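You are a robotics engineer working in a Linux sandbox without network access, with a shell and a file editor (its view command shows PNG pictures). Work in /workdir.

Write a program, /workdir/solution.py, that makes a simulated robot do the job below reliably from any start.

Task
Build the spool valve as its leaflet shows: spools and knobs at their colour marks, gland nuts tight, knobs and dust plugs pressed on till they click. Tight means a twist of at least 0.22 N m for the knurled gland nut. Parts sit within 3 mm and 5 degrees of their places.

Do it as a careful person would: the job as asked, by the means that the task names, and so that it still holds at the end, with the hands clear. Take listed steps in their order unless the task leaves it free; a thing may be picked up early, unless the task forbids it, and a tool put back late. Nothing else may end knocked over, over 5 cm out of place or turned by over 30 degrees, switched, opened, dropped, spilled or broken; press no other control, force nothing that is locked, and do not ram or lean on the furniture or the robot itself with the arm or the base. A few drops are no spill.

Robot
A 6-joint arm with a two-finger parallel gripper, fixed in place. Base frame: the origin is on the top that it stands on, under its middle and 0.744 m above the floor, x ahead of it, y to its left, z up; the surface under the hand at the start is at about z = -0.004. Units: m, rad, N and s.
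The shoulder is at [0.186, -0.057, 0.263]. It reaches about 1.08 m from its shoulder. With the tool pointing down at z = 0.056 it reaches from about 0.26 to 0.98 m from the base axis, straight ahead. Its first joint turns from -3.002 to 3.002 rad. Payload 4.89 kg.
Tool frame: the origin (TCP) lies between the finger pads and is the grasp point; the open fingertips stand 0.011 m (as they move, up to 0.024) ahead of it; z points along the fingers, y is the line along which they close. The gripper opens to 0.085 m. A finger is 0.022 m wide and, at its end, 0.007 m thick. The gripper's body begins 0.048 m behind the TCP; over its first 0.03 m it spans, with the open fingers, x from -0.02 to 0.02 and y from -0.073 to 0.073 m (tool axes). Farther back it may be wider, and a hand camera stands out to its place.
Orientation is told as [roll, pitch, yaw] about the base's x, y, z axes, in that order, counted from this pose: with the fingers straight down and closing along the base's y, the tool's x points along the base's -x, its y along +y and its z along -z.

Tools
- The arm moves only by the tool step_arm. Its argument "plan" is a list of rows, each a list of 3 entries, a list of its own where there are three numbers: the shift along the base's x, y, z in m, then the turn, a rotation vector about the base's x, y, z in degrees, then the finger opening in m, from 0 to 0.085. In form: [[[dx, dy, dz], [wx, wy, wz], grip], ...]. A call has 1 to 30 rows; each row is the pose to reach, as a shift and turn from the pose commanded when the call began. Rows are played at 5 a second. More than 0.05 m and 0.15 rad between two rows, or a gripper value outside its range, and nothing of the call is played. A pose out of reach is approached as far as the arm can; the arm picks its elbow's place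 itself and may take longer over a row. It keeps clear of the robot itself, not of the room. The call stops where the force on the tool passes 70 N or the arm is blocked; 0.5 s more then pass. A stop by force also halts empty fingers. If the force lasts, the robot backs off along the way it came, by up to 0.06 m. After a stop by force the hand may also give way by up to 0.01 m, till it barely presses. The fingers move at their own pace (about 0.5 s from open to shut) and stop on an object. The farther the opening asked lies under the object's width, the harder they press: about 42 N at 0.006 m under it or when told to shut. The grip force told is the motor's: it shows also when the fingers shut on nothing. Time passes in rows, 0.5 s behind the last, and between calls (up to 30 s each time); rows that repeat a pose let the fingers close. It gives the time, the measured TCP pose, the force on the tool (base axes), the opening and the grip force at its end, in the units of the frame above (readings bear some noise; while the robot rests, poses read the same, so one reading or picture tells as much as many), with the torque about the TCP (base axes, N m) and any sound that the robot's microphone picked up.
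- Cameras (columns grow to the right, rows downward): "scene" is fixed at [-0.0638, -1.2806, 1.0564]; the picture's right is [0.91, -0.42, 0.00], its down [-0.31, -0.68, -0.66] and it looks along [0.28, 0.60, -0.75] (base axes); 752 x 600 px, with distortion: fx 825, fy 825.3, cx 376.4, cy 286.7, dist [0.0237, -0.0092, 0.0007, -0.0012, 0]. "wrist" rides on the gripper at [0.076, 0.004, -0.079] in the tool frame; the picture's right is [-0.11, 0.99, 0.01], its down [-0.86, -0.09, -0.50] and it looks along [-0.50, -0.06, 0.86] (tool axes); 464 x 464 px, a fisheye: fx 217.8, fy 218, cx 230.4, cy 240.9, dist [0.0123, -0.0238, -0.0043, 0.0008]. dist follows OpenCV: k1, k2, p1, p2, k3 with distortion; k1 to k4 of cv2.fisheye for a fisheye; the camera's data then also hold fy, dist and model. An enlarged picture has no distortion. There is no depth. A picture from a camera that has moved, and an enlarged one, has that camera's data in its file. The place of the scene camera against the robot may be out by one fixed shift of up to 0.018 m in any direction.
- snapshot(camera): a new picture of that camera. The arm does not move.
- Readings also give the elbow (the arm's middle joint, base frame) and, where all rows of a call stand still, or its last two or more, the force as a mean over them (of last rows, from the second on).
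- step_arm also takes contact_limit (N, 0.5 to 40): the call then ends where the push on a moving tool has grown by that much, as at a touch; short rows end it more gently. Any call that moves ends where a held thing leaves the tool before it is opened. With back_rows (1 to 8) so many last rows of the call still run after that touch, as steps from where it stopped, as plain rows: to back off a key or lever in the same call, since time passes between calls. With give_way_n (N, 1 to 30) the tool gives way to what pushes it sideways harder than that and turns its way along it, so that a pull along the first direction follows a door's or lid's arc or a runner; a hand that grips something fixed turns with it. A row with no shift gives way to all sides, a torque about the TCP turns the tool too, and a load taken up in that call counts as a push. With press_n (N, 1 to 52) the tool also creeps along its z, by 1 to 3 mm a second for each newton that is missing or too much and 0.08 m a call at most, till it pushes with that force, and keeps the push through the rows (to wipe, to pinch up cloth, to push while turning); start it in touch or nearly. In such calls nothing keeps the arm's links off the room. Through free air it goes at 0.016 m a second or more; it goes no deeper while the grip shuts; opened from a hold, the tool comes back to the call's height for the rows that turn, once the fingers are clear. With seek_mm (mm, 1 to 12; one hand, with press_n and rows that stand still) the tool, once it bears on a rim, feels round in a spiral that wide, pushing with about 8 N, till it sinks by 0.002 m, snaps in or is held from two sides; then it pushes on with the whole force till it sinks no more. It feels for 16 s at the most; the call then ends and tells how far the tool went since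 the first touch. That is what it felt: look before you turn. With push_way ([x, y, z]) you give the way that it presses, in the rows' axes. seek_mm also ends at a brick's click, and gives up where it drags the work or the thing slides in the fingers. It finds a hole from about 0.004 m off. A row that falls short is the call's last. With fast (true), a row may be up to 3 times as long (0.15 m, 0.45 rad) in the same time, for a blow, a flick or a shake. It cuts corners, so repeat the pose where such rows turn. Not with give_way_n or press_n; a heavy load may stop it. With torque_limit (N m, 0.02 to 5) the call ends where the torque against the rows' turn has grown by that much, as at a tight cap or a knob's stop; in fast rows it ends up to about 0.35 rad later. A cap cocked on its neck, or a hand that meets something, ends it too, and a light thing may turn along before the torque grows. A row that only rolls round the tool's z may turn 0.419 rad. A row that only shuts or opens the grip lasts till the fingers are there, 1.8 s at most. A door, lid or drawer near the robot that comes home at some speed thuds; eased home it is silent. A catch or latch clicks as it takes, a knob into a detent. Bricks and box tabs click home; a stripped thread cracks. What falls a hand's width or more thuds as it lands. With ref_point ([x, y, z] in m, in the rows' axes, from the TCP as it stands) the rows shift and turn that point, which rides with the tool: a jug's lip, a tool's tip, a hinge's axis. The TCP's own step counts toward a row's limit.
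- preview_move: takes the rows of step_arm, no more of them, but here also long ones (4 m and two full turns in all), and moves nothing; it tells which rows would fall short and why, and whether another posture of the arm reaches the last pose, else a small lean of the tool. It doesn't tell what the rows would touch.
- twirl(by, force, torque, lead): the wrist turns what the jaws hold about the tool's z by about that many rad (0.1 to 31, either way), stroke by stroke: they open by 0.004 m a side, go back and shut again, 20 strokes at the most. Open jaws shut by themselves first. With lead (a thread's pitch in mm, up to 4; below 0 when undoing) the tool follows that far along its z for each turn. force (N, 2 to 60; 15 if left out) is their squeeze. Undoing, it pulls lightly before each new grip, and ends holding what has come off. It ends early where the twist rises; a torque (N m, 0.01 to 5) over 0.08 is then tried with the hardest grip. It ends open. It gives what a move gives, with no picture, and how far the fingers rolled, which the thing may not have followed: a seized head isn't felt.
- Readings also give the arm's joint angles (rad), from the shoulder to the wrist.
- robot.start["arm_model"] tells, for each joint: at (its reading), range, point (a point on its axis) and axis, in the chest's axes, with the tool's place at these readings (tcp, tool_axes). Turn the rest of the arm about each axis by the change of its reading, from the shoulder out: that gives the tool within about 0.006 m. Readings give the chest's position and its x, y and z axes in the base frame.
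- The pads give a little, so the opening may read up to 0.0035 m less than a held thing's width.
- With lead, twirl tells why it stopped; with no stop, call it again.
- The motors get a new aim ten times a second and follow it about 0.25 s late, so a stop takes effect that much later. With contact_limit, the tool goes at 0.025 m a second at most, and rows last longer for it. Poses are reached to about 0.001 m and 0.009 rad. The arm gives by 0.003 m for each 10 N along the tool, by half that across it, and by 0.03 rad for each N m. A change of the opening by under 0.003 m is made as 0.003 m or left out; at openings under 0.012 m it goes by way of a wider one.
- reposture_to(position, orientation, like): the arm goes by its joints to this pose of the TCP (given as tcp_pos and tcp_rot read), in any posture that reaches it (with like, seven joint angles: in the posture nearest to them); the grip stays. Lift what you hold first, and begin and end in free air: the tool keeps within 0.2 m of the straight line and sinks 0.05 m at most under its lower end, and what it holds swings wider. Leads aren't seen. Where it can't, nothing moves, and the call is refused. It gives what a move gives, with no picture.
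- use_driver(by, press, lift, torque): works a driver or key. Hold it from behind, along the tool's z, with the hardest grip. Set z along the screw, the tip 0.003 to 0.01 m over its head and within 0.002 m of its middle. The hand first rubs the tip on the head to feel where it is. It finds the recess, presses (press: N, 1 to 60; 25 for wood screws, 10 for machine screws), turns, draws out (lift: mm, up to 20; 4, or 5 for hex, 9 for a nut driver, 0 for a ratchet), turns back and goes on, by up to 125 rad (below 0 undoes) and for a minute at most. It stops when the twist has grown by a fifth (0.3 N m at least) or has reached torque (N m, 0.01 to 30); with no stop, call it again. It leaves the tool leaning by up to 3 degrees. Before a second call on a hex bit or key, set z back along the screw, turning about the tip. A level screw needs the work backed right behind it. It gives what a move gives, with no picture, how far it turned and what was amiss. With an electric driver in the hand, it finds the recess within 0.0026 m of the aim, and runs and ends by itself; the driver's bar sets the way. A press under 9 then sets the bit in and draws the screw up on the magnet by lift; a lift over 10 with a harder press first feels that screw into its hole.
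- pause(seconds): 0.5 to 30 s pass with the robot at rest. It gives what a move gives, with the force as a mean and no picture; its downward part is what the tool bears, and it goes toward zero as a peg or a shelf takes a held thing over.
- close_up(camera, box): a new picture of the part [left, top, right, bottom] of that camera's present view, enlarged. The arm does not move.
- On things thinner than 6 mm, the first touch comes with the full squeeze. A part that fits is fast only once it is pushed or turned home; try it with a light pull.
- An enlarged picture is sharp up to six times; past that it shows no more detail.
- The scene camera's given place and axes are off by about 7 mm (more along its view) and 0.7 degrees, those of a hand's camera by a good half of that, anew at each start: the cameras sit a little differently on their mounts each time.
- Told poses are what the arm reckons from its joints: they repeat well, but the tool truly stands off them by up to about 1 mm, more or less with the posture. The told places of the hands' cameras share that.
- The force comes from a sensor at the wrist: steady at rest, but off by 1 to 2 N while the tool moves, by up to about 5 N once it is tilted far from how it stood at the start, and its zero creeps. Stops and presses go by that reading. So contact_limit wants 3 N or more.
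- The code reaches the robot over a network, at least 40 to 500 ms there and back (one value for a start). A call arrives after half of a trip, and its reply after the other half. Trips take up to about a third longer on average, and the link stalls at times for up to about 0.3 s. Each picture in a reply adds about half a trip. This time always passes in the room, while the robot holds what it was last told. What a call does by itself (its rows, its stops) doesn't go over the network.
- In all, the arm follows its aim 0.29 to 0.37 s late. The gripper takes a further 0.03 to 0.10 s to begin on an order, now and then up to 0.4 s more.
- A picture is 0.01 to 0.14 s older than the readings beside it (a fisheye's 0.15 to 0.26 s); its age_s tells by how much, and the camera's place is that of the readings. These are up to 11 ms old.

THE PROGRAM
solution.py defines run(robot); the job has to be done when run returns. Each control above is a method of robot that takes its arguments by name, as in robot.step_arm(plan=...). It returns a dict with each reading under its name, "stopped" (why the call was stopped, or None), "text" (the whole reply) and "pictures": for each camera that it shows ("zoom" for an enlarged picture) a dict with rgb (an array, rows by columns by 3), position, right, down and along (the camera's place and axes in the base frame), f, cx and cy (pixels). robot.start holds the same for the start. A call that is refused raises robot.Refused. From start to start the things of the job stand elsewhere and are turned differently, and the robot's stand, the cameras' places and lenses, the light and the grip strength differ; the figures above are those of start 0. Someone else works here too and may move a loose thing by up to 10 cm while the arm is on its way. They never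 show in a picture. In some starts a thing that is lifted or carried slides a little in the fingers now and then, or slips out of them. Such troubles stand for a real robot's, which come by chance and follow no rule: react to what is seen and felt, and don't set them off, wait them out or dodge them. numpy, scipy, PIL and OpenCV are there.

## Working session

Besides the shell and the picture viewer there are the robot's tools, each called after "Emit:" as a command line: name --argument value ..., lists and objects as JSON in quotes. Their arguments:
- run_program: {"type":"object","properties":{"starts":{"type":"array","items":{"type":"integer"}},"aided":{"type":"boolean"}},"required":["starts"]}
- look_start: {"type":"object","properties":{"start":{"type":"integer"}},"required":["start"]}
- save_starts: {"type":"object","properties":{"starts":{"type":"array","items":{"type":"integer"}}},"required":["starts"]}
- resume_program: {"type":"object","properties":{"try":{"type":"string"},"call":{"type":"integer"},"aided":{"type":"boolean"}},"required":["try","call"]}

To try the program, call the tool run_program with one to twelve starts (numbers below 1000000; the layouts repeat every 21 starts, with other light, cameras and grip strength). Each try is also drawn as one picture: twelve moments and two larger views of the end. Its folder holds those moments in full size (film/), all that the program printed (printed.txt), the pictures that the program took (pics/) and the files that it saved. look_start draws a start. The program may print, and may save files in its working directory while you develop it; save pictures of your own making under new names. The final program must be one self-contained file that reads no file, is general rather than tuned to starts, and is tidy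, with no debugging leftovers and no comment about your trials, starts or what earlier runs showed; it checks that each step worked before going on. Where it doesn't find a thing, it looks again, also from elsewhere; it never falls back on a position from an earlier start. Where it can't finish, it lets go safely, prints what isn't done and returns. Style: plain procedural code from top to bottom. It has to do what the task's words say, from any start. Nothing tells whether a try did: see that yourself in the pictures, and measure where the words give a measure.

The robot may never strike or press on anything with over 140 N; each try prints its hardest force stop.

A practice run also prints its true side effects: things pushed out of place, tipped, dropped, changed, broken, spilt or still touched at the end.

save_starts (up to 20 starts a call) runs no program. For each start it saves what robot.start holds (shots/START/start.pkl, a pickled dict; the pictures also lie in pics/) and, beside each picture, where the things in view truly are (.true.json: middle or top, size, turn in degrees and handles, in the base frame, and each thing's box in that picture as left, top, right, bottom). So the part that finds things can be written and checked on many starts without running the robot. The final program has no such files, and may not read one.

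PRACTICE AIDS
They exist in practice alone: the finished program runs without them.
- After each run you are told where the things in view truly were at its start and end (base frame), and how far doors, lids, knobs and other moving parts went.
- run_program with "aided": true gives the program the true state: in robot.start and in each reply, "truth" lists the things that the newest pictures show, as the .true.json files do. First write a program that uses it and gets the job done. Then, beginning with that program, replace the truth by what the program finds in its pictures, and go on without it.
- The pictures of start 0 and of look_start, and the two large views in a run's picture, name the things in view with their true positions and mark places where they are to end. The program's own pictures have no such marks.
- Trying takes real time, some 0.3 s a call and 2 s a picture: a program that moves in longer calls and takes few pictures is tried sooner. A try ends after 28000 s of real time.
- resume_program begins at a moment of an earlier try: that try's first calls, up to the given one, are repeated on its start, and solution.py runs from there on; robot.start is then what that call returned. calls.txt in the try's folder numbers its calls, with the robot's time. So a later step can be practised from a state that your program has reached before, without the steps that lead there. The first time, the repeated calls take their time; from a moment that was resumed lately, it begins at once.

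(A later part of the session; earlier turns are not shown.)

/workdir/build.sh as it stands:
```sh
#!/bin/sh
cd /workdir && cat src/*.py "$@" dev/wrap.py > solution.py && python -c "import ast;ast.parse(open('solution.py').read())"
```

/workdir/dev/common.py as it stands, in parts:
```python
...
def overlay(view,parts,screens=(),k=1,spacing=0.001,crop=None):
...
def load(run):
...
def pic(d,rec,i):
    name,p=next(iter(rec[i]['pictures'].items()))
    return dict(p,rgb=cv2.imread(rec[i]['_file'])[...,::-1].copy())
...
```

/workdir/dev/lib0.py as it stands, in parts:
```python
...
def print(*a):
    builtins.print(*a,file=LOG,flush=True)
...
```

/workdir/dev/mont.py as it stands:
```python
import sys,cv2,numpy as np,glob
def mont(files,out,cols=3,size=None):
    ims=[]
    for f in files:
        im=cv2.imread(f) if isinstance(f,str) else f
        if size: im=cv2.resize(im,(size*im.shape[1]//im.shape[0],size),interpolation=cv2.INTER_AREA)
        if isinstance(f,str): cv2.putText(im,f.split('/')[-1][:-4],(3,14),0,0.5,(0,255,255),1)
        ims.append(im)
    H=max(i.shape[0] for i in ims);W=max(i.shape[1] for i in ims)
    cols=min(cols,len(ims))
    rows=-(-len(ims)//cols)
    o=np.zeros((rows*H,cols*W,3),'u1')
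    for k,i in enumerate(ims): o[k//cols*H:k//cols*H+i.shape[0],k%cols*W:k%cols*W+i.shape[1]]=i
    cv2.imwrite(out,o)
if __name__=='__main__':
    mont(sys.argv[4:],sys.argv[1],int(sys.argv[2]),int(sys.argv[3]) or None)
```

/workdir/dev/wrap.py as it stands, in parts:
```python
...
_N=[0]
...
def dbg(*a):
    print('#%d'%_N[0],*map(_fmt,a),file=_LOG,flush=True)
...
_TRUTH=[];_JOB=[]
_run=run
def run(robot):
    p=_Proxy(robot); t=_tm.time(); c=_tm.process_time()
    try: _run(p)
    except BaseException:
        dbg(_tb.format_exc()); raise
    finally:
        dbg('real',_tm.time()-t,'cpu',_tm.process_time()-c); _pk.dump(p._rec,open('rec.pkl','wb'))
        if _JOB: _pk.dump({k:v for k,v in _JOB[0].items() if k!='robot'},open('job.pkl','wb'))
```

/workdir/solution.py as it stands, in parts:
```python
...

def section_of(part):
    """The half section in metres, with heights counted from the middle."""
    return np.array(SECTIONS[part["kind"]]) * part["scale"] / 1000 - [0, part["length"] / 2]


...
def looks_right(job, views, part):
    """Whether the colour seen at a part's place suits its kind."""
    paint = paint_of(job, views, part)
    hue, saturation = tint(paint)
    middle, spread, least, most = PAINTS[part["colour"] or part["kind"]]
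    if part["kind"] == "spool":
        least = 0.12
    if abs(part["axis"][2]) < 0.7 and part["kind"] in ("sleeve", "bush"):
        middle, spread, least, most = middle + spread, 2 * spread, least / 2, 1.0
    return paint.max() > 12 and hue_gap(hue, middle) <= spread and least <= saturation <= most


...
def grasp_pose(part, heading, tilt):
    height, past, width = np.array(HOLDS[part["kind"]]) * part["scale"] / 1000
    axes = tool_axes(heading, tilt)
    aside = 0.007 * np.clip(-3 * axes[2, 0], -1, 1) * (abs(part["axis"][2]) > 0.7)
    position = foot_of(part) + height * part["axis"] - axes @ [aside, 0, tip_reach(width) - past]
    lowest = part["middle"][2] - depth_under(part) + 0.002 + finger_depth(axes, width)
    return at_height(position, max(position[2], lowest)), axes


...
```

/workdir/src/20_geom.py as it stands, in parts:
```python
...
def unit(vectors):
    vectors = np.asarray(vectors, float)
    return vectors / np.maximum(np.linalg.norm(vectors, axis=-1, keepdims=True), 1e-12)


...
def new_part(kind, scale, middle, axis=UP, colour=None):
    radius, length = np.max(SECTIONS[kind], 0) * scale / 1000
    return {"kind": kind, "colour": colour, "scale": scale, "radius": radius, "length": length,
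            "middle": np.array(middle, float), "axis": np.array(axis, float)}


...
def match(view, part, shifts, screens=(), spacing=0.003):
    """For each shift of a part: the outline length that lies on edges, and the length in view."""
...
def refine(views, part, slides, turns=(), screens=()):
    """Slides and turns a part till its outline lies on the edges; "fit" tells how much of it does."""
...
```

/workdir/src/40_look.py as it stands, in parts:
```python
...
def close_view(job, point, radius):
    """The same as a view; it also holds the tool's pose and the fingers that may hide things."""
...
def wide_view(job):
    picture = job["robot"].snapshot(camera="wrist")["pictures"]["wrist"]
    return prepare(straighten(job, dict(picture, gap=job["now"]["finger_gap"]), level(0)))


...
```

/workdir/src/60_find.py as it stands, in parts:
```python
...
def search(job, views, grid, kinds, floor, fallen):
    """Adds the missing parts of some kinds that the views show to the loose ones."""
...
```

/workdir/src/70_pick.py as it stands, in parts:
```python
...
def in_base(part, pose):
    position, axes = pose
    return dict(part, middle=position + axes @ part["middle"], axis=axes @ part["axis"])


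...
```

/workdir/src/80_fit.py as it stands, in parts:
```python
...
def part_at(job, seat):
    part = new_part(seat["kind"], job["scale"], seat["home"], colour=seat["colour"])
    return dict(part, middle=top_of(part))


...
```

Emit:
run_program --starts '[0,1,3,6]' --aided true

```text
start 0: the program crashed; ended at 158 s after 80 calls; force stops 0; side effects: none; picture: runs/011_start0/film.png
truly, at the start (base frame, m): steel sleeve middle [0.302, -0.198, 0.021], turned -122.0 degrees; brass guide bush middle [0.365, -0.27, 0.001], turned 87.0 degrees; seal ring middle [0.493, -0.476, 0.0], turned 166.0 degrees; red-banded spool middle [0.458, -0.284, 0.052], turned 12.0 degrees; steel sleeve middle [0.197, -0.388, 0.021], turned -59.0 degrees; brass guide bush middle [0.452, -0.574, 0.001], turned -69.0 degrees; seal ring middle [0.387, -0.659, 0.0], turned -107.0 degrees; yellow-banded spool middle [0.438, -0.333, 0.052], turned -106.0 degrees; steel sleeve middle [0.217, -0.329, 0.021], turned 73.0 degrees; brass guide bush middle [0.227, -0.238, 0.001], turned 16.0 degrees; seal ring middle [0.543, -0.7, 0.0], turned 35.0 degrees; green-banded spool middle [0.479, -0.235, 0.052], turned 93.0 degrees; knurled gland nut middle [0.279, -0.844, 0.006], turned 167.0 degrees; red knob middle [0.309, -0.485, 0.01], turned -132.0 degrees; knurled gland nut middle [0.344, -0.698, 0.006], turned 63.0 degrees; yellow knob middle [0.256, -0.698, 0.01], turned -57.0 degrees
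truly, at the end (base frame, m): steel sleeve middle [0.302, -0.198, 0.021], turned -122.0 degrees; brass guide bush middle [0.365, -0.27, 0.001], turned 87.0 degrees; seal ring middle [0.493, -0.476, 0.0], turned 166.0 degrees; red-banded spool middle [0.458, -0.284, 0.052], turned 12.0 degrees; steel sleeve middle [0.197, -0.388, 0.021], turned -59.0 degrees; brass guide bush middle [0.452, -0.574, 0.001], turned -69.0 degrees; seal ring middle [0.387, -0.659, 0.0], turned -107.0 degrees; yellow-banded spool middle [0.438, -0.333, 0.052], turned -106.0 degrees; steel sleeve middle [0.217, -0.329, 0.021], turned 73.0 degrees; brass guide bush middle [0.227, -0.238, 0.001], turned 16.0 degrees; seal ring middle [0.543, -0.7, 0.0], turned 35.0 degrees; green-banded spool middle [0.479, -0.235, 0.052], turned 93.0 degrees; knurled gland nut middle [0.279, -0.844, 0.006], turned 167.0 degrees; red knob middle [0.309, -0.485, 0.01], turned -132.0 degrees; knurled gland nut middle [0.344, -0.698, 0.006], turned 63.0 degrees; yellow knob middle [0.256, -0.698, 0.01], turned -57.0 degrees
Traceback (most recent call last):
  File "solution.py", line 1323, in run
    try: _run(p)
         ~~~~^^^
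  File "solution.py", line 1285, in run
    fit_part(job, seat)
    ~~~~~~~~^^^^^^^^^^^
  File "solution.py", line 1224, in fit_part
    if not approach(job, part, way[0]) or not take(job, part):
           ~~~~~~~~^^^^^^^^^^^^^^^^^^^
  File "solution.py", line 1085, in approach
    seen = locate(job, part)
  File "solution.py", line 976, in locate
    seen = refine([view], seen, flat, [UP] * lying, screens)
                                      ~~~~~^~~~~~~
TypeError: can't multiply sequence by non-int of type 'numpy.bool'

start 1: the program crashed; ended at 153 s after 80 calls; force stops 0; side effects: none; picture: runs/011_start1/film.png
truly, at the start (base frame, m): steel sleeve middle [0.466, -0.657, 0.023], turned 84.0 degrees; brass guide bush middle [0.432, -0.696, 0.003], turned -118.0 degrees; seal ring middle [0.397, -0.595, 0.002], turned -96.0 degrees; red-banded spool middle [0.383, -0.328, 0.053], turned -88.0 degrees; steel sleeve middle [0.453, -0.328, 0.023], turned -35.0 degrees; brass guide bush middle [0.445, -0.621, 0.003], turned -56.0 degrees; seal ring middle [0.372, -0.439, 0.002], turned 171.0 degrees; yellow-banded spool middle [0.4, -0.278, 0.053], turned 161.0 degrees; steel sleeve middle [0.3, -0.348, 0.023], turned 11.0 degrees; brass guide bush middle [0.399, -0.554, 0.003], turned 1.0 degrees; seal ring middle [0.217, -0.583, 0.002], turned -111.0 degrees; green-banded spool middle [0.366, -0.378, 0.053], turned -68.0 degrees; knurled gland nut middle [0.169, -0.865, 0.008], turned 134.0 degrees; red knob middle [0.201, -0.766, 0.011], turned -74.0 degrees; knurled gland nut middle [0.184, -0.674, 0.008], turned 89.0 degrees; yellow knob middle [0.376, -0.859, 0.011], turned 117.0 degrees
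truly, at the end (base frame, m): steel sleeve middle [0.466, -0.657, 0.023], turned 84.0 degrees; brass guide bush middle [0.432, -0.696, 0.003], turned -118.0 degrees; seal ring middle [0.397, -0.595, 0.002], turned -96.0 degrees; red-banded spool middle [0.383, -0.328, 0.053], turned -88.0 degrees; steel sleeve middle [0.453, -0.328, 0.023], turned -35.0 degrees; brass guide bush middle [0.445, -0.621, 0.003], turned -56.0 degrees; seal ring middle [0.372, -0.439, 0.002], turned 171.0 degrees; yellow-banded spool middle [0.4, -0.278, 0.053], turned 161.0 degrees; steel sleeve middle [0.3, -0.348, 0.023], turned 11.0 degrees; brass guide bush middle [0.399, -0.554, 0.003], turned 1.0 degrees; seal ring middle [0.217, -0.583, 0.002], turned -111.0 degrees; green-banded spool middle [0.366, -0.378, 0.053], turned -68.0 degrees; knurled gland nut middle [0.169, -0.865, 0.008], turned 134.0 degrees; red knob middle [0.201, -0.766, 0.011], turned -74.0 degrees; knurled gland nut middle [0.184, -0.674, 0.008], turned 89.0 degrees; yellow knob middle [0.376, -0.859, 0.011], turned 117.0 degrees
Traceback (most recent call last):
  File "solution.py", line 1323, in run
    try: _run(p)
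         ~~~~^^^
  File "solution.py", line 1285, in run
    fit_part(job, seat)
    ~~~~~~~~^^^^^^^^^^^
  File "solution.py", line 1224, in fit_part
    if not approach(job, part, way[0]) or not take(job, part):
           ~~~~~~~~^^^^^^^^^^^^^^^^^^^
  File "solution.py", line 1085, in approach
    seen = locate(job, part)
  File "solution.py", line 976, in locate
    seen = refine([view], seen, flat, [UP] * lying, screens)
                                      ~~~~~^~~~~~~
TypeError: can't multiply sequence by non-int of type 'numpy.bool'

start 3: the program crashed; ended at 153 s after 80 calls; force stops 0; side effects: none; picture: runs/011_start3/film.png
truly, at the start (base frame, m): steel sleeve middle [0.314, -0.624, 0.023], turned 148.0 degrees; brass guide bush middle [0.402, -0.738, 0.004], turned -2.0 degrees; seal ring middle [0.485, -0.463, 0.003], turned 71.0 degrees; red-banded spool middle [0.437, -0.291, 0.053], turned -89.0 degrees; steel sleeve middle [0.3, -0.162, 0.023], turned -49.0 degrees; brass guide bush middle [0.358, -0.293, 0.004], turned -169.0 degrees; seal ring middle [0.439, -0.397, 0.003], turned -1.0 degrees; yellow-banded spool middle [0.442, -0.188, 0.053], turned -172.0 degrees; steel sleeve middle [0.223, -0.45, 0.023], turned -159.0 degrees; brass guide bush middle [0.281, -0.337, 0.004], turned -45.0 degrees; seal ring middle [0.391, -0.6, 0.003], turned 124.0 degrees; green-banded spool middle [0.44, -0.239, 0.053], turned 86.0 degrees; knurled gland nut middle [0.446, -0.557, 0.008], turned 57.0 degrees; red knob middle [0.221, -0.798, 0.012], turned -42.0 degrees; knurled gland nut middle [0.229, -0.31, 0.008], turned 79.0 degrees; yellow knob middle [0.48, -0.756, 0.012], turned -93.0 degrees
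truly, at the end (base frame, m): steel sleeve middle [0.314, -0.624, 0.023], turned 148.0 degrees; brass guide bush middle [0.402, -0.738, 0.004], turned -2.0 degrees; seal ring middle [0.485, -0.463, 0.003], turned 71.0 degrees; red-banded spool middle [0.437, -0.291, 0.053], turned -89.0 degrees; steel sleeve middle [0.3, -0.162, 0.023], turned -49.0 degrees; brass guide bush middle [0.358, -0.293, 0.004], turned -169.0 degrees; seal ring middle [0.439, -0.397, 0.003], turned -1.0 degrees; yellow-banded spool middle [0.442, -0.188, 0.053], turned -172.0 degrees; steel sleeve middle [0.223, -0.45, 0.023], turned -159.0 degrees; brass guide bush middle [0.281, -0.337, 0.004], turned -45.0 degrees; seal ring middle [0.391, -0.6, 0.003], turned 124.0 degrees; green-banded spool middle [0.44, -0.239, 0.053], turned 86.0 degrees; knurled gland nut middle [0.446, -0.557, 0.008], turned 57.0 degrees; red knob middle [0.221, -0.798, 0.012], turned -42.0 degrees; knurled gland nut middle [0.229, -0.31, 0.008], turned 79.0 degrees; yellow knob middle [0.48, -0.756, 0.012], turned -93.0 degrees
Traceback (most recent call last):
  File "solution.py", line 1323, in run
    try: _run(p)
         ~~~~^^^
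  File "solution.py", line 1285, in run
    fit_part(job, seat)
    ~~~~~~~~^^^^^^^^^^^
  File "solution.py", line 1224, in fit_part
    if not approach(job, part, way[0]) or not take(job, part):
           ~~~~~~~~^^^^^^^^^^^^^^^^^^^
  File "solution.py", line 1085, in approach
    seen = locate(job, part)
  File "solution.py", line 976, in locate
    seen = refine([view], seen, flat, [UP] * lying, screens)
                                      ~~~~~^~~~~~~
TypeError: can't multiply sequence by non-int of type 'numpy.bool'

start 6: the program crashed; ended at 163 s after 80 calls; force stops 0; side effects: none; picture: runs/011_start6/film.png
truly, at the start (base frame, m): steel sleeve middle [0.173, -0.325, 0.018], turned 45.0 degrees; brass guide bush middle [0.179, -0.426, -0.002], turned -165.0 degrees; seal ring middle [0.149, -0.846, -0.003], turned -158.0 degrees; red-banded spool middle [0.393, -0.361, 0.048], turned -17.0 degrees; steel sleeve middle [0.314, -0.336, 0.018], turned -134.0 degrees; brass guide bush middle [0.179, -0.687, -0.002], turned 86.0 degrees; seal ring middle [0.186, -0.618, -0.003], turned -135.0 degrees; yellow-banded spool middle [0.396, -0.414, 0.048], turned 179.0 degrees; steel sleeve middle [0.21, -0.272, 0.018], turned 166.0 degrees; brass guide bush middle [0.212, -0.566, -0.002], turned -68.0 degrees; seal ring middle [0.37, -0.491, -0.003], turned 116.0 degrees; green-banded spool middle [0.389, -0.308, 0.048], turned -132.0 degrees; knurled gland nut middle [0.401, -0.768, 0.003], turned -141.0 degrees; red knob middle [0.242, -0.751, 0.007], turned 85.0 degrees; knurled gland nut middle [0.152, -0.77, 0.003], turned 62.0 degrees; yellow knob middle [0.127, -0.502, 0.007], turned -76.0 degrees
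truly, at the end (base frame, m): steel sleeve middle [0.173, -0.325, 0.018], turned 45.0 degrees; brass guide bush middle [0.179, -0.426, -0.002], turned -165.0 degrees; seal ring middle [0.149, -0.846, -0.003], turned -158.0 degrees; red-banded spool middle [0.393, -0.361, 0.048], turned -17.0 degrees; steel sleeve middle [0.314, -0.336, 0.018], turned -134.0 degrees; brass guide bush middle [0.179, -0.687, -0.002], turned 86.0 degrees; seal ring middle [0.186, -0.618, -0.003], turned -135.0 degrees; yellow-banded spool middle [0.396, -0.414, 0.048], turned 179.0 degrees; steel sleeve middle [0.21, -0.272, 0.018], turned 166.0 degrees; brass guide bush middle [0.212, -0.566, -0.002], turned -68.0 degrees; seal ring middle [0.37, -0.491, -0.003], turned 116.0 degrees; green-banded spool middle [0.389, -0.308, 0.048], turned -132.0 degrees; knurled gland nut middle [0.401, -0.768, 0.003], turned -141.0 degrees; red knob middle [0.242, -0.751, 0.007], turned 85.0 degrees; knurled gland nut middle [0.152, -0.77, 0.003], turned 62.0 degrees; yellow knob middle [0.127, -0.502, 0.007], turned -76.0 degrees
Traceback (most recent call last):
  File "solution.py", line 1323, in run
    try: _run(p)
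         ~~~~^^^
  File "solution.py", line 1285, in run
    fit_part(job, seat)
    ~~~~~~~~^^^^^^^^^^^
  File "solution.py", line 1224, in fit_part
    if not approach(job, part, way[0]) or not take(job, part):
           ~~~~~~~~^^^^^^^^^^^^^^^^^^^
  File "solution.py", line 1085, in approach
    seen = locate(job, part)
  File "solution.py", line 976, in locate
    seen = refine([view], seen, flat, [UP] * lying, screens)
                                      ~~~~~^~~~~~~
TypeError: can't multiply sequence by non-int of type 'numpy.bool'
```

```bash
cd /workdir && python - <<'E'
import re,glob
for f in glob.glob('src/*.py'):
    s=open(f).read()
    s=s.replace('abs(part["axis"][2]) < 0.7','lies(part)').replace('(abs(part["axis"][2]) > 0.7)','(not lies(part))')
    if '20_' in f: s=s.replace('def section_of(','''def lies(part):
    return bool(abs(part["axis"][2]) < 0.7)


def section_of(''')
    open(f,'w').write(s)
s=open('dev/wrap.py').read()
s=s.replace("_run=run\n","""_run=run
_fit_part=fit_part
def fit_part(job,seat):
    k=next(i for i,x in enumerate(job['seats']) if x is seat)
    _pk.dump(({a:b for a,b in job.items() if a not in('robot',)},k),open('state_%d.pkl'%_N[0],'wb')); dbg('STEP',k,seat['name'])
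    return _fit_part(job,seat)
def resumed(robot,path):
    job,k=_pk.load(open(path,'rb')); job['robot']=robot; job['now']=robot.start; _JOB.append(job); _N[0]=int(path.split('_')[-1][:-4])
    return job,k
""")
open('dev/wrap.py','w').write(s)
E
./build.sh; python -m pyflakes solution.py 2>&1 | head
```

```text
python3.13: No module named pyflakes
```

Emit:
run_program --starts '[3]' --aided true

```text
start 3: the program ran to its end; ended at 920 s after 374 calls; force stops 0; side effects: none; picture: runs/012_start3/film.png
truly, at the start (base frame, m): steel sleeve middle [0.314, -0.624, 0.023], turned 148.0 degrees; brass guide bush middle [0.402, -0.738, 0.004], turned -2.0 degrees; seal ring middle [0.485, -0.463, 0.003], turned 71.0 degrees; red-banded spool middle [0.437, -0.291, 0.053], turned -89.0 degrees; steel sleeve middle [0.3, -0.162, 0.023], turned -49.0 degrees; brass guide bush middle [0.358, -0.293, 0.004], turned -169.0 degrees; seal ring middle [0.439, -0.397, 0.003], turned -1.0 degrees; yellow-banded spool middle [0.442, -0.188, 0.053], turned -172.0 degrees; steel sleeve middle [0.223, -0.45, 0.023], turned -159.0 degrees; brass guide bush middle [0.281, -0.337, 0.004], turned -45.0 degrees; seal ring middle [0.391, -0.6, 0.003], turned 124.0 degrees; green-banded spool middle [0.44, -0.239, 0.053], turned 86.0 degrees; knurled gland nut middle [0.446, -0.557, 0.008], turned 57.0 degrees; red knob middle [0.221, -0.798, 0.012], turned -42.0 degrees; knurled gland nut middle [0.229, -0.31, 0.008], turned 79.0 degrees; yellow knob middle [0.48, -0.756, 0.012], turned -93.0 degrees
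truly, at the end (base frame, m): red-banded spool middle [0.359, -0.4, 0.055], turned -89.0 degrees; yellow-banded spool middle [0.366, -0.464, 0.055], turned -172.0 degrees; green-banded spool middle [0.371, -0.528, 0.055], turned 86.0 degrees; knurled gland nut middle [0.371, -0.528, 0.068], turned -65.0 degrees; red knob middle [0.359, -0.4, 0.108], turned -42.0 degrees; knurled gland nut middle [0.365, -0.464, 0.068], turned 121.0 degrees; yellow knob middle [0.365, -0.464, 0.106], turned -93.0 degrees; knurled gland nut middle [0.359, -0.4, 0.068], turned 156.0 degrees; green knob middle [0.371, -0.528, 0.106], turned 51.0 degrees; dust plug middle [0.315, -0.436, 0.059], turned 122.0 degrees; dust plug middle [0.321, -0.501, 0.06], turned 26.0 degrees; valve leaflet middle [0.638, -0.465, 0.141], turned -80.0 degrees; spool holder middle [0.44, -0.239, 0.013], turned -93.0 degrees
```

```bash
cd /workdir && grep "^#" runs/012_start3/log.txt | grep "HOLD\|INSERT\|SEATED\|CLICK\|TIGHT\|TROUB\|real" | sed 's/foot over inside.home//' | cut -c1-170
```

```text
#85 HOLD sleeve [-0.17, 0.19, -0.0] [0.22, 0.24, -0.47] [0.46, 0.25, 6.38] lean [-0.1, -10.4] fit 0.8854 0.8875 0.5757
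#87 INSERT sleeve at red  -23.53 28.37 off [-0.68, 0.36] [1.1, 2.7, 0.4]
#91 SEATED sleeve at red [-0.21, -0.0, -0.25] 0.6357 0.5458 [122.072, 0.0301] True
#98 HOLD sleeve [0.09, 0.2, -0.0] [0.56, 0.27, -0.7] [0.38, 0.22, 6.47] lean [-0.3, -10.1] fit 0.8016 0.8262 0.5444
#100 INSERT sleeve at yellow  -25.03 26.86 off [-0.48, -0.31] [-0.3, -0.3, -0.8]
#104 SEATED sleeve at yellow [0.13, -0.0, -1.07] 0.5467 0.5595 [149.7174, 0.0243] True
#112 HOLD sleeve [-0.75, 0.29, 0.0] [-0.12, 0.31, -1.1] [7.44, 0.26, 10.58] lean [9.6, 26.5] fit 0.739 0.8139 0.3606
#114 INSERT sleeve at green  -23.46 28.43 off [-0.26, -0.17] [-0.7, 0, -0.1]
#118 SEATED sleeve at green [0.05, -0.0, -2.91] 0.6718 0.5417 [143.1246, 0.0407] True
#125 HOLD spool [-0.14, 0.08, 0.0] [-0.8, 0.04, 1.05] [-9.74, 0.69, -12.47] lean [-0.4, 11.5] fit 0.7413 0.7266 0.5321
#127 INSERT spool at red  -38.15 -0.09762 off [-0.14, 0.49] [-0.2, -0.6, -0.2]
#131 SEATED spool at red [-0.1, -0.0, 0.46] 0.7897 0.3327 [356.4115, 0.3752] True
#138 HOLD spool [0.01, 0.19, 0.0] [-0.7, 0.13, 1.15] [-10.6, 0.7, -10.27] lean [-0.5, 12.4] fit 0.7855 0.79 0.6009
#140 INSERT spool at yellow  -37.96 0.09531 off [0.44, 0.29] [-0.1, 0.1, -0.9]
#144 SEATED spool at yellow [0.34, 0.0, 0.37] 0.7971 0.393 [67.9446, 0.3822] False
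#151 HOLD spool [0.08, 0.17, 0.0] [-0.13, 0.16, 0.36] [-10.09, 0.55, -13.69] lean [-0.4, 10.5] fit 0.7791 0.7859 0.5158
#153 INSERT spool at green  -38.06 -0.005293 off [0.09, 0.03] [-0.1, -0.2, -0.8]
#157 SEATED spool at green [0.12, -0.0, -0.94] 0.7487 0.334 [149.6059, 0.5331] True
#165 HOLD bush [-0.25, 0.27, -0.0] [-0.29, 0.27, 0.09] [-0.28, 0.27, 0.07] lean [-0.2, -0.2] fit 0.9437 0.9493 0.9493
#167 INSERT bush at red  -21.5 9.139 off [-0.4, 0.26] [0, 0.2, 1.6]
#171 SEATED bush at red [0.11, 0.0, -0.97] 0.6358 0.6591 [45.7671, 0.5174] True
#178 HOLD bush [0.06, 0.28, -0.0] [0.07, 0.28, -0.01] [0.06, 0.28, -0.0] lean [0.3, 0.3] fit 0.9644 0.9644 0.9644
#180 INSERT bush at yellow  -20.81 9.83 off [0.24, 0.19] [-1.3, 1.2, 1.2]
#184 SEATED bush at yellow [-0.24, 0.0, 0.37] 0.6753 0.6474 [46.2036, 0.5057] True
#191 HOLD bush [-0.0, 0.27, 0.0] [-0.16, 0.26, 0.25] [-0.16, 0.26, 0.25] lean [-0.1, -0.1] fit 0.9544 0.951 0.9544
#193 INSERT bush at green  -20.51 10.13 off [-0.38, 0.18] [-0.3, -0.7, -0.8]
#197 SEATED bush at green [-0.12, 0.0, -1.37] 0.4912 0.6529 [44.2802, 0.5321] True
#204 HOLD seal [-0.41, 0.21, 0.0] [-0.51, 0.2, 0.14] [-0.52, 0.2, 0.15] lean [0.1, 0.1] fit 0.929 0.929 0.9286
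#206 INSERT seal at red  -20.1 0.1602 off [-0.36, 0.22] [-0.2, -0.2, -0.3]
#210 SEATED seal at red [-0.32, -0.0, 0.53] 0.4289 0.6742 [16.4728, 0.7278] True
#219 HOLD seal [-0.12, 0.25, -0.0] [-0.3, 0.24, 0.25] [-0.31, 0.24, 0.26] lean [0.3, 0.3] fit 0.9312 0.9256 0.9274
#221 INSERT seal at yellow  -20.31 -0.04831 off [0.28, -0.34] [0.2, -0.1, 1.3]
#225 SEATED seal at yellow [0.43, 0.0, -0.55] 0.7524 0.682 [17.1138, 0.7138] True
#233 HOLD seal [0.2, 0.27, 0.0] [0.22, 0.27, -0.04] [0.22, 0.27, -0.04] lean [10.4, 10.4] fit 0.8849 0.8827 0.881
#235 INSERT seal at green  -19.98 0.2849 off [0.3, -0.09] [-0.6, -0.5, 0]
#239 SEATED seal at green [0.13, 0.0, -0.87] 0.7911 0.6988 [17.9191, 0.7309] True
#247 HOLD nut [-0.29, 0.25, 0.0] [-0.33, 0.24, 0.06] [-0.36, 0.24, 0.09] lean [-0.1, -0.0] fit 0.7657 0.7604 0.7622
#249 INSERT nut at red  -5.022 4.27 off [-0.89, 0.73] [-0.1, 1.7, 2.7]
#253 TIGHT True
#256 SEATED nut at red [-0.18, 0.0, 2.2] 0.4102 0.7643 [201.0936, 0.4373] True
#263 HOLD nut [-0.72, 0.23, -0.0] [-0.73, 0.23, 0.01] [-0.74, 0.23, 0.02] lean [0.1, 0.1] fit 0.7708 0.7706 0.7729
#265 INSERT nut at yellow  -4.529 4.762 off [-0.45, 0.12] [-1.7, 1.4, 1.9]
#269 TIGHT True
#273 SEATED nut at yellow [0.09, -0.0, 0.53] 0.8022 0.8056 [204.4193, 0.3833] True
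#282 HOLD nut [-0.13, 0.23, -0.0] [-0.21, 0.23, 0.1] [-0.21, 0.23, 0.1] lean [0.0, 0.1] fit 0.8002 0.7964 0.7896
#284 INSERT nut at green  -4.73 4.562 off [0.04, 0.29] [-0.7, 1.1, -0.3]
#288 TIGHT True
#291 SEATED nut at green [0.16, 0.0, 0.43] 0.7902 0.7851 [203.5332, 0.4109] True
#293 TROUBLE not taken
#309 HOLD knob [-0.25, 0.29, -0.0] [0.42, 0.33, -0.68] [2.03, 0.42, -2.41] lean [-1.2, 3.9] fit 0.7592 0.8952 0.813
#311 INSERT knob at red  -6.845 0.5689 off [-0.0, 0.08] [-0.8, 0.5, -0.4]
#312 CLICK False
#316 SEATED knob at red [-0.76, 0.0, 1.35] 0.7751 0.6235 [1.6309, 0.6932] True
#324 HOLD knob [0.01, 0.24, -0.0] [0.69, 0.28, -0.72] [0.69, 0.28, -0.72] lean [-1.2, -1.2] fit 0.7878 0.926 0.9178
#326 INSERT knob at yellow  -6.533 0.8809 off [0.36, -0.28] [-1.4, 0.6, 2.4]
#327 CLICK True
#331 SEATED knob at yellow [0.28, 0.0, -0.46] 0.9004 0.6788 [44.8159, 0.8204] True
#338 HOLD knob [-0.05, 0.24, -0.0] [0.49, 0.28, -0.56] [2.14, 0.46, -2.92] lean [-1.0, 11.4] fit 0.7413 0.8569 0.7096
#340 INSERT knob at green  -6.482 0.9317 off [0.25, -0.22] [-1.4, -0.8, 1.6]
#341 CLICK True
#345 SEATED knob at green [0.07, 0.0, -1.39] 0.7835 0.6254 [146.567, 0.7427] True
#352 HOLD plug [-0.09, 0.19, -0.0] [-1.5, 0.16, 1.79] [-1.56, 0.17, 1.87] lean [0.0, 0.0] fit 0.6595 0.8043 0.8187
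#354 INSERT plug in port P  -0.7498 5.181 off [0.3, -0.06] [0.1, -0.4, -0.7]
#355 CLICK True
#359 SEATED plug in port P [0.04, 0.0, -0.53] 0.6626 0.6879 [213.5424, 0.7593] True
#366 HOLD plug [-0.37, 0.32, -0.0] [-1.41, 0.2, 1.39] [-1.44, 0.2, 1.43] lean [-9.7, -9.7] fit 0.669 0.7191 0.7323
#368 INSERT plug in port T  -4.85 1.081 off [-0.2, 0.12] [-0.6, -0.5, -0.9]
#369 CLICK False
#373 SEATED plug in port T [0.34, -0.0, -0.5] 0.7963 0.6921 [213.2049, 0.7699] True
#374 real 915.2 cpu 61.74
```

View /workdir/runs/012_start3/film.png

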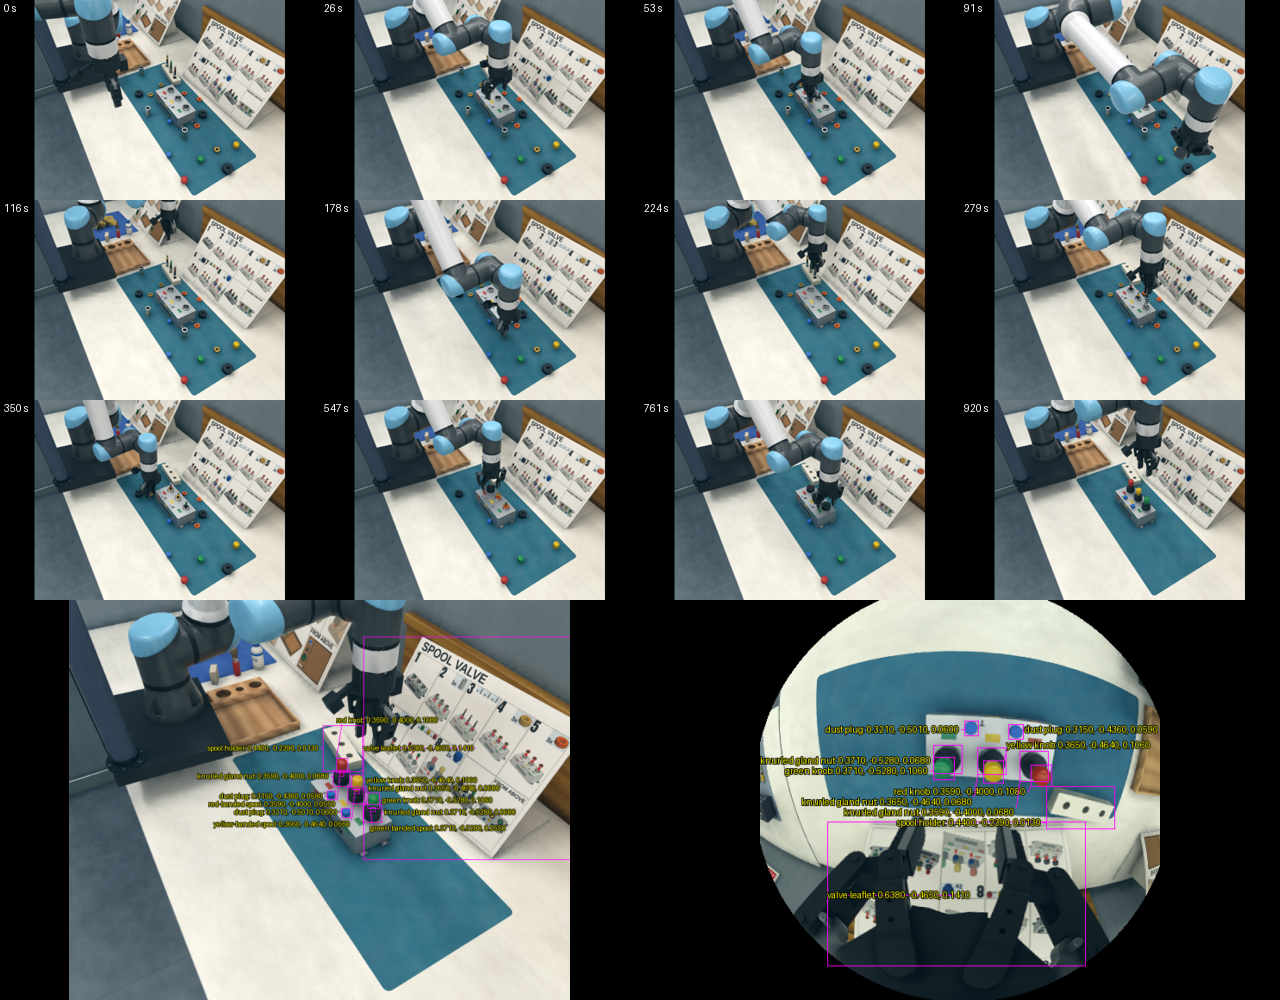

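```bash
cd /workdir && cat > dev/lg.py <<'E'
import sys,re,glob
f=glob.glob(f'/workdir/runs/{sys.argv[1]}/log.txt')[0]
R=[tuple(map(int,a.split('-'))) for a in sys.argv[2:]]
for l in open(f):
    m=re.match(r'\s*#?(\d+)',l)
    if m and any(r[0]<=int(m[1])<=r[-1] for r in R):
        l=l.replace('fit_part/','').replace("'plan': ",'').replace("'contact_limit'",'cl').replace(', ',',')
        print(l.rstrip()[:330])
E
python dev/lg.py 012_start3 249-256 292-294 301-303 310-313 326-327 354-355 368-369
```

```text
  249 insert/feel_down {16,cl: 9} t 472.3 [0.3582,-0.4003,0.0914] [0.003,-0.002,0.092] F [-0.1,1.7,2.7] Tz 0.02 g 0.0396 40.2
#249 INSERT nut at red foot over inside/home -5.022 4.27 off [-0.89,0.73] [-0.1,1.7,2.7]
  250 let_go/set_grip {3} t 473.7 [0.3578,-0.4014,0.0905] [0.003,-0.002,0.092] F [-0.31,-0.43,0.73] Tz 0.01 g 0.0488 0.2
  251 let_go/rise/move {1} t 474.6 [0.3577,-0.4013,0.0934] [0.003,-0.002,0.092] F [0.0,0.0,-0.3] Tz 0.01 g 0.0488 0.0
  252 tighten/move {2} t 475.7 [0.3579,-0.4012,0.0912] [0.003,-0.002,0.092] F [0.0,-0.5,-0.3] Tz 0.01 g 0.0488 0.0
  253 tighten {'by': 31,'force': 15,'torque': 0.32,'lead': 1.5} t 547.3 [0.3585,-0.4005,0.0867] [-0.002,-0.018,-1.688] F [-0.7,-0.43,-0.41] Tz 0.03 g 0.0588 0.0 ['fingers rolled: 18.466','strokes: 8','stopped: the twist at the wrist rose to the torque asked for']
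#253 TIGHT True
  254 rise/move {4} t 549.0 [0.3586,-0.4004,0.1372] [-0.002,-0.018,-1.688] F [-0.8,-0.4,-1.3] Tz -0.01 g 0.0588 0.0
  255 height_over_home/travel {20} t 553.7 [0.4031,-0.3961,0.1272] [0.0,0.003,0.092] F [-0.45,-0.76,-0.28] Tz 0.01 g 0.0496 0.1
  256 height_over_home/close_view close_up
#256 SEATED nut at red [-0.18,0.0,2.2] 0.4102 0.7643 [201.0936,0.4373] True
#256 STEP 13 nut at yellow
#256 TAKE nut at yellow <nut  [0.2282,-0.3119,0.0083] ax[0.0,0.0,1.0] score=1.038> 10.26 [0.0,0.0] 0.05514
  292 approach/travel {16} t 771.6 [0.2196,-0.7985,0.0807] [0.002,0.0,0.096] F [-0.48,-0.19,-1.38] Tz 0.02 g 0.0408 0.1
  293 approach/locate/close_view close_up
#293 LOCATE <knob red [0.2206,-0.7978,0.0118] ax[0.0,0.0,1.0] fit=0.434 score=0.6931> moved [1.2907,1.0342,0.0] [1.3176,0.7275]
#293 TROUBLE not taken
  294 look_round/views_from/travel {8} t 774.1 [0.2341,-0.7417,0.1633] [0.002,0.0,0.096] F [-0.57,-1.09,-0.53] Tz 0.03 g 0.0 25.8
  301 look_round/views_from/wide_view snapshot
#301 FOUND <knob red [0.2194,-0.7989,0.0118] ax[0.0,0.0,1.0] score=1.072>
#301 FOUND <plug  [0.2144,-0.6808,0.008] ax[0.0,0.0,1.0] score=1.004>
#301 FOUND <knob green [0.3154,-0.7517,0.0118] ax[0.0,0.0,1.0] score=0.935>
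#301 TAKE knob at red <knob red [0.2194,-0.7989,0.0118] ax[0.0,0.0,1.0] score=1.072> 10.26 [0.0,0.0] 0.04071
  302 approach/travel {11} t 786.6 [0.2194,-0.7989,0.0807] [-0.002,-0.002,0.091] F [0.54,-0.86,-0.71] Tz 0.03 g 0.0408 0.0
  303 approach/locate/close_view close_up
#303 LOCATE <knob red [0.2195,-0.7977,0.0118] ax[0.0,0.0,1.0] fit=0.7737 score=0.6892> moved [0.1519,1.1416,0.0] [1.2182,0.7261]
  310 insert/move {2} t 799.9 [0.3577,-0.4005,0.137] [0.0,-0.019,0.094] F [-0.7,-0.2,-0.7] Tz 0.03 g 0.0244 39.3
  311 insert/feel_down {7,cl: 9} t 802.1 [0.358,-0.4012,0.1235] [0.0,-0.019,0.094] F [-0.8,0.5,-0.4] Tz 0.04 g 0.0244 39.9
#311 INSERT knob at red foot over inside/home -6.845 0.5689 off [-0.0,0.08] [-0.8,0.5,-0.4]
  312 press_home/feel_down {9,cl: 20} t 804.7 [0.358,-0.4014,0.1234] [0.0,-0.019,0.094] F [-1.2,0.9,1.6] Tz 0.03 g 0.0244 39.9 ['stopped in row 9: CONTACT']
#312 CLICK False
  313 set_grip {3} t 806.2 [0.3578,-0.4013,0.1225] [0.0,-0.019,0.094] F [-0.7,0.65,-0.35] Tz 0.03 g 0.0336 0.0
  326 insert/feel_down {7,cl: 9} t 829.1 [0.3652,-0.4648,0.124] [-0.002,-0.021,0.094] F [-1.4,0.6,2.4] Tz 0.04 g 0.024 39.4
#326 INSERT knob at yellow foot over inside/home -6.533 0.8809 off [0.36,-0.28] [-1.4,0.6,2.4]
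  327 press_home/feel_down {9,cl: 20} t 832.0 [0.3649,-0.4649,0.1228] [-0.002,-0.021,0.094] F [-0.9,-0.1,0.6] Tz 0.04 g 0.024 39.8 ['heard: snap','stopped in row 9: CONTACT']
#327 CLICK True
  354 insert/feel_down {6,cl: 9} t 883.0 [0.3133,-0.4374,0.0898] [0.002,0.002,0.092] F [0.1,-0.4,-0.7] Tz 0.03 g 0.0188 40.0 ['stopped in row 5: CONTACT']
#354 INSERT plug in port P foot over inside/home -0.7498 5.181 off [0.3,-0.06] [0.1,-0.4,-0.7]
  355 press_home/feel_down {14,cl: 20} t 886.6 [0.3147,-0.4367,0.0826] [0.002,-0.004,0.093] F [3.7,1.9,0.7] Tz 0.03 g 0.0188 39.9 ['heard: snap','stopped in row 14: CONTACT']
#355 CLICK True
  368 insert/feel_down {6,cl: 9} t 910.2 [0.3203,-0.5009,0.0844] [0.002,-0.172,0.093] F [-0.6,-0.5,-0.9] Tz 0.04 g 0.0188 39.5
#368 INSERT plug in port T foot over inside/home -4.85 1.081 off [-0.2,0.12] [-0.6,-0.5,-0.9]
  369 press_home/feel_down {10,cl: 20} t 912.9 [0.3203,-0.5009,0.0843] [0.002,-0.172,0.093] F [-0.9,0.3,0.6] Tz 0.02 g 0.0188 39.9 ['stopped in row 10: CONTACT']
#369 CLICK False
```

```bash
cd /workdir/dev && cat >> common.py <<'E'
import re,ast
class Replay:
    """views of a recorded run"""
    def __init__(s,run):
        s.d,s.rec=load(run); s.job=pickle.load(open(s.d+'/job.pkl','rb')); s.log=open(s.d+'/log.txt').read().splitlines()
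    def now(s,i):
        while 'tcp_pos' not in s.rec[i]: i-=1
        return s.rec[i]
    def at(s,i):
        class R:
            def close_up(_,**k): return {'pictures':{'zoom':pic(s.d,s.rec,i)}}
            def snapshot(_,**k): return {'pictures':{'wrist':pic(s.d,s.rec,i)}}
        return dict(s.job,robot=R(),now=s.now(i))
    def view(s,i): return close_view(s.at(i),np.zeros(3),0.03) if 'zoom' in s.rec[i]['pictures'] else wide_view(s.at(i))
    def lines(s,tag): return [(int(l.split()[0][1:]),l) for l in s.log if l.startswith('#') and l.split()[1:2]==[tag]]
    def part(s,l):
        m=re.search(r'<(\w+) (\w*) (\[.*?\]) ax(\[.*?\])',l); return new_part(m[1],s.job['scale'],ast.literal_eval(m[3]),unit(ast.literal_eval(m[4])),m[2] or None)
    def holds(s):
        H=s.lines('HELD')
        for i,l in s.lines('HOLD'):
            p=s.part([x for j,x in H if j<i][-1]); p['middle'][1]=0; p['axis']=unit(p['axis']*[1,0,1]); yield i,p
E
cat > t12.py <<'E'
from common import *
R=Replay('012_start3'); ims=[]
for i,h in R.holds():
    if i in (112,125,247,309,352):
        v=R.view(i); p=in_base(h,v['tool']); x,y,z=v['tool'][1].T
        ims.append(overlay(v,[refine([v],p,[x,y])]))
i,l=[a for a in R.lines('LOCATE') if a[0]==293][0]; ims.append(overlay(R.view(i),[R.part(l)],k=2,crop=463))
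for i,k in ((256,12),(118,2)):
    ims.append(overlay(R.view(i),[part_at(R.job,R.job['seats'][k])],k=1.5,crop=463))
mont(ims,'/workdir/v/a.png',4,464)
E
python t12.py
```

```text
(no output)
```

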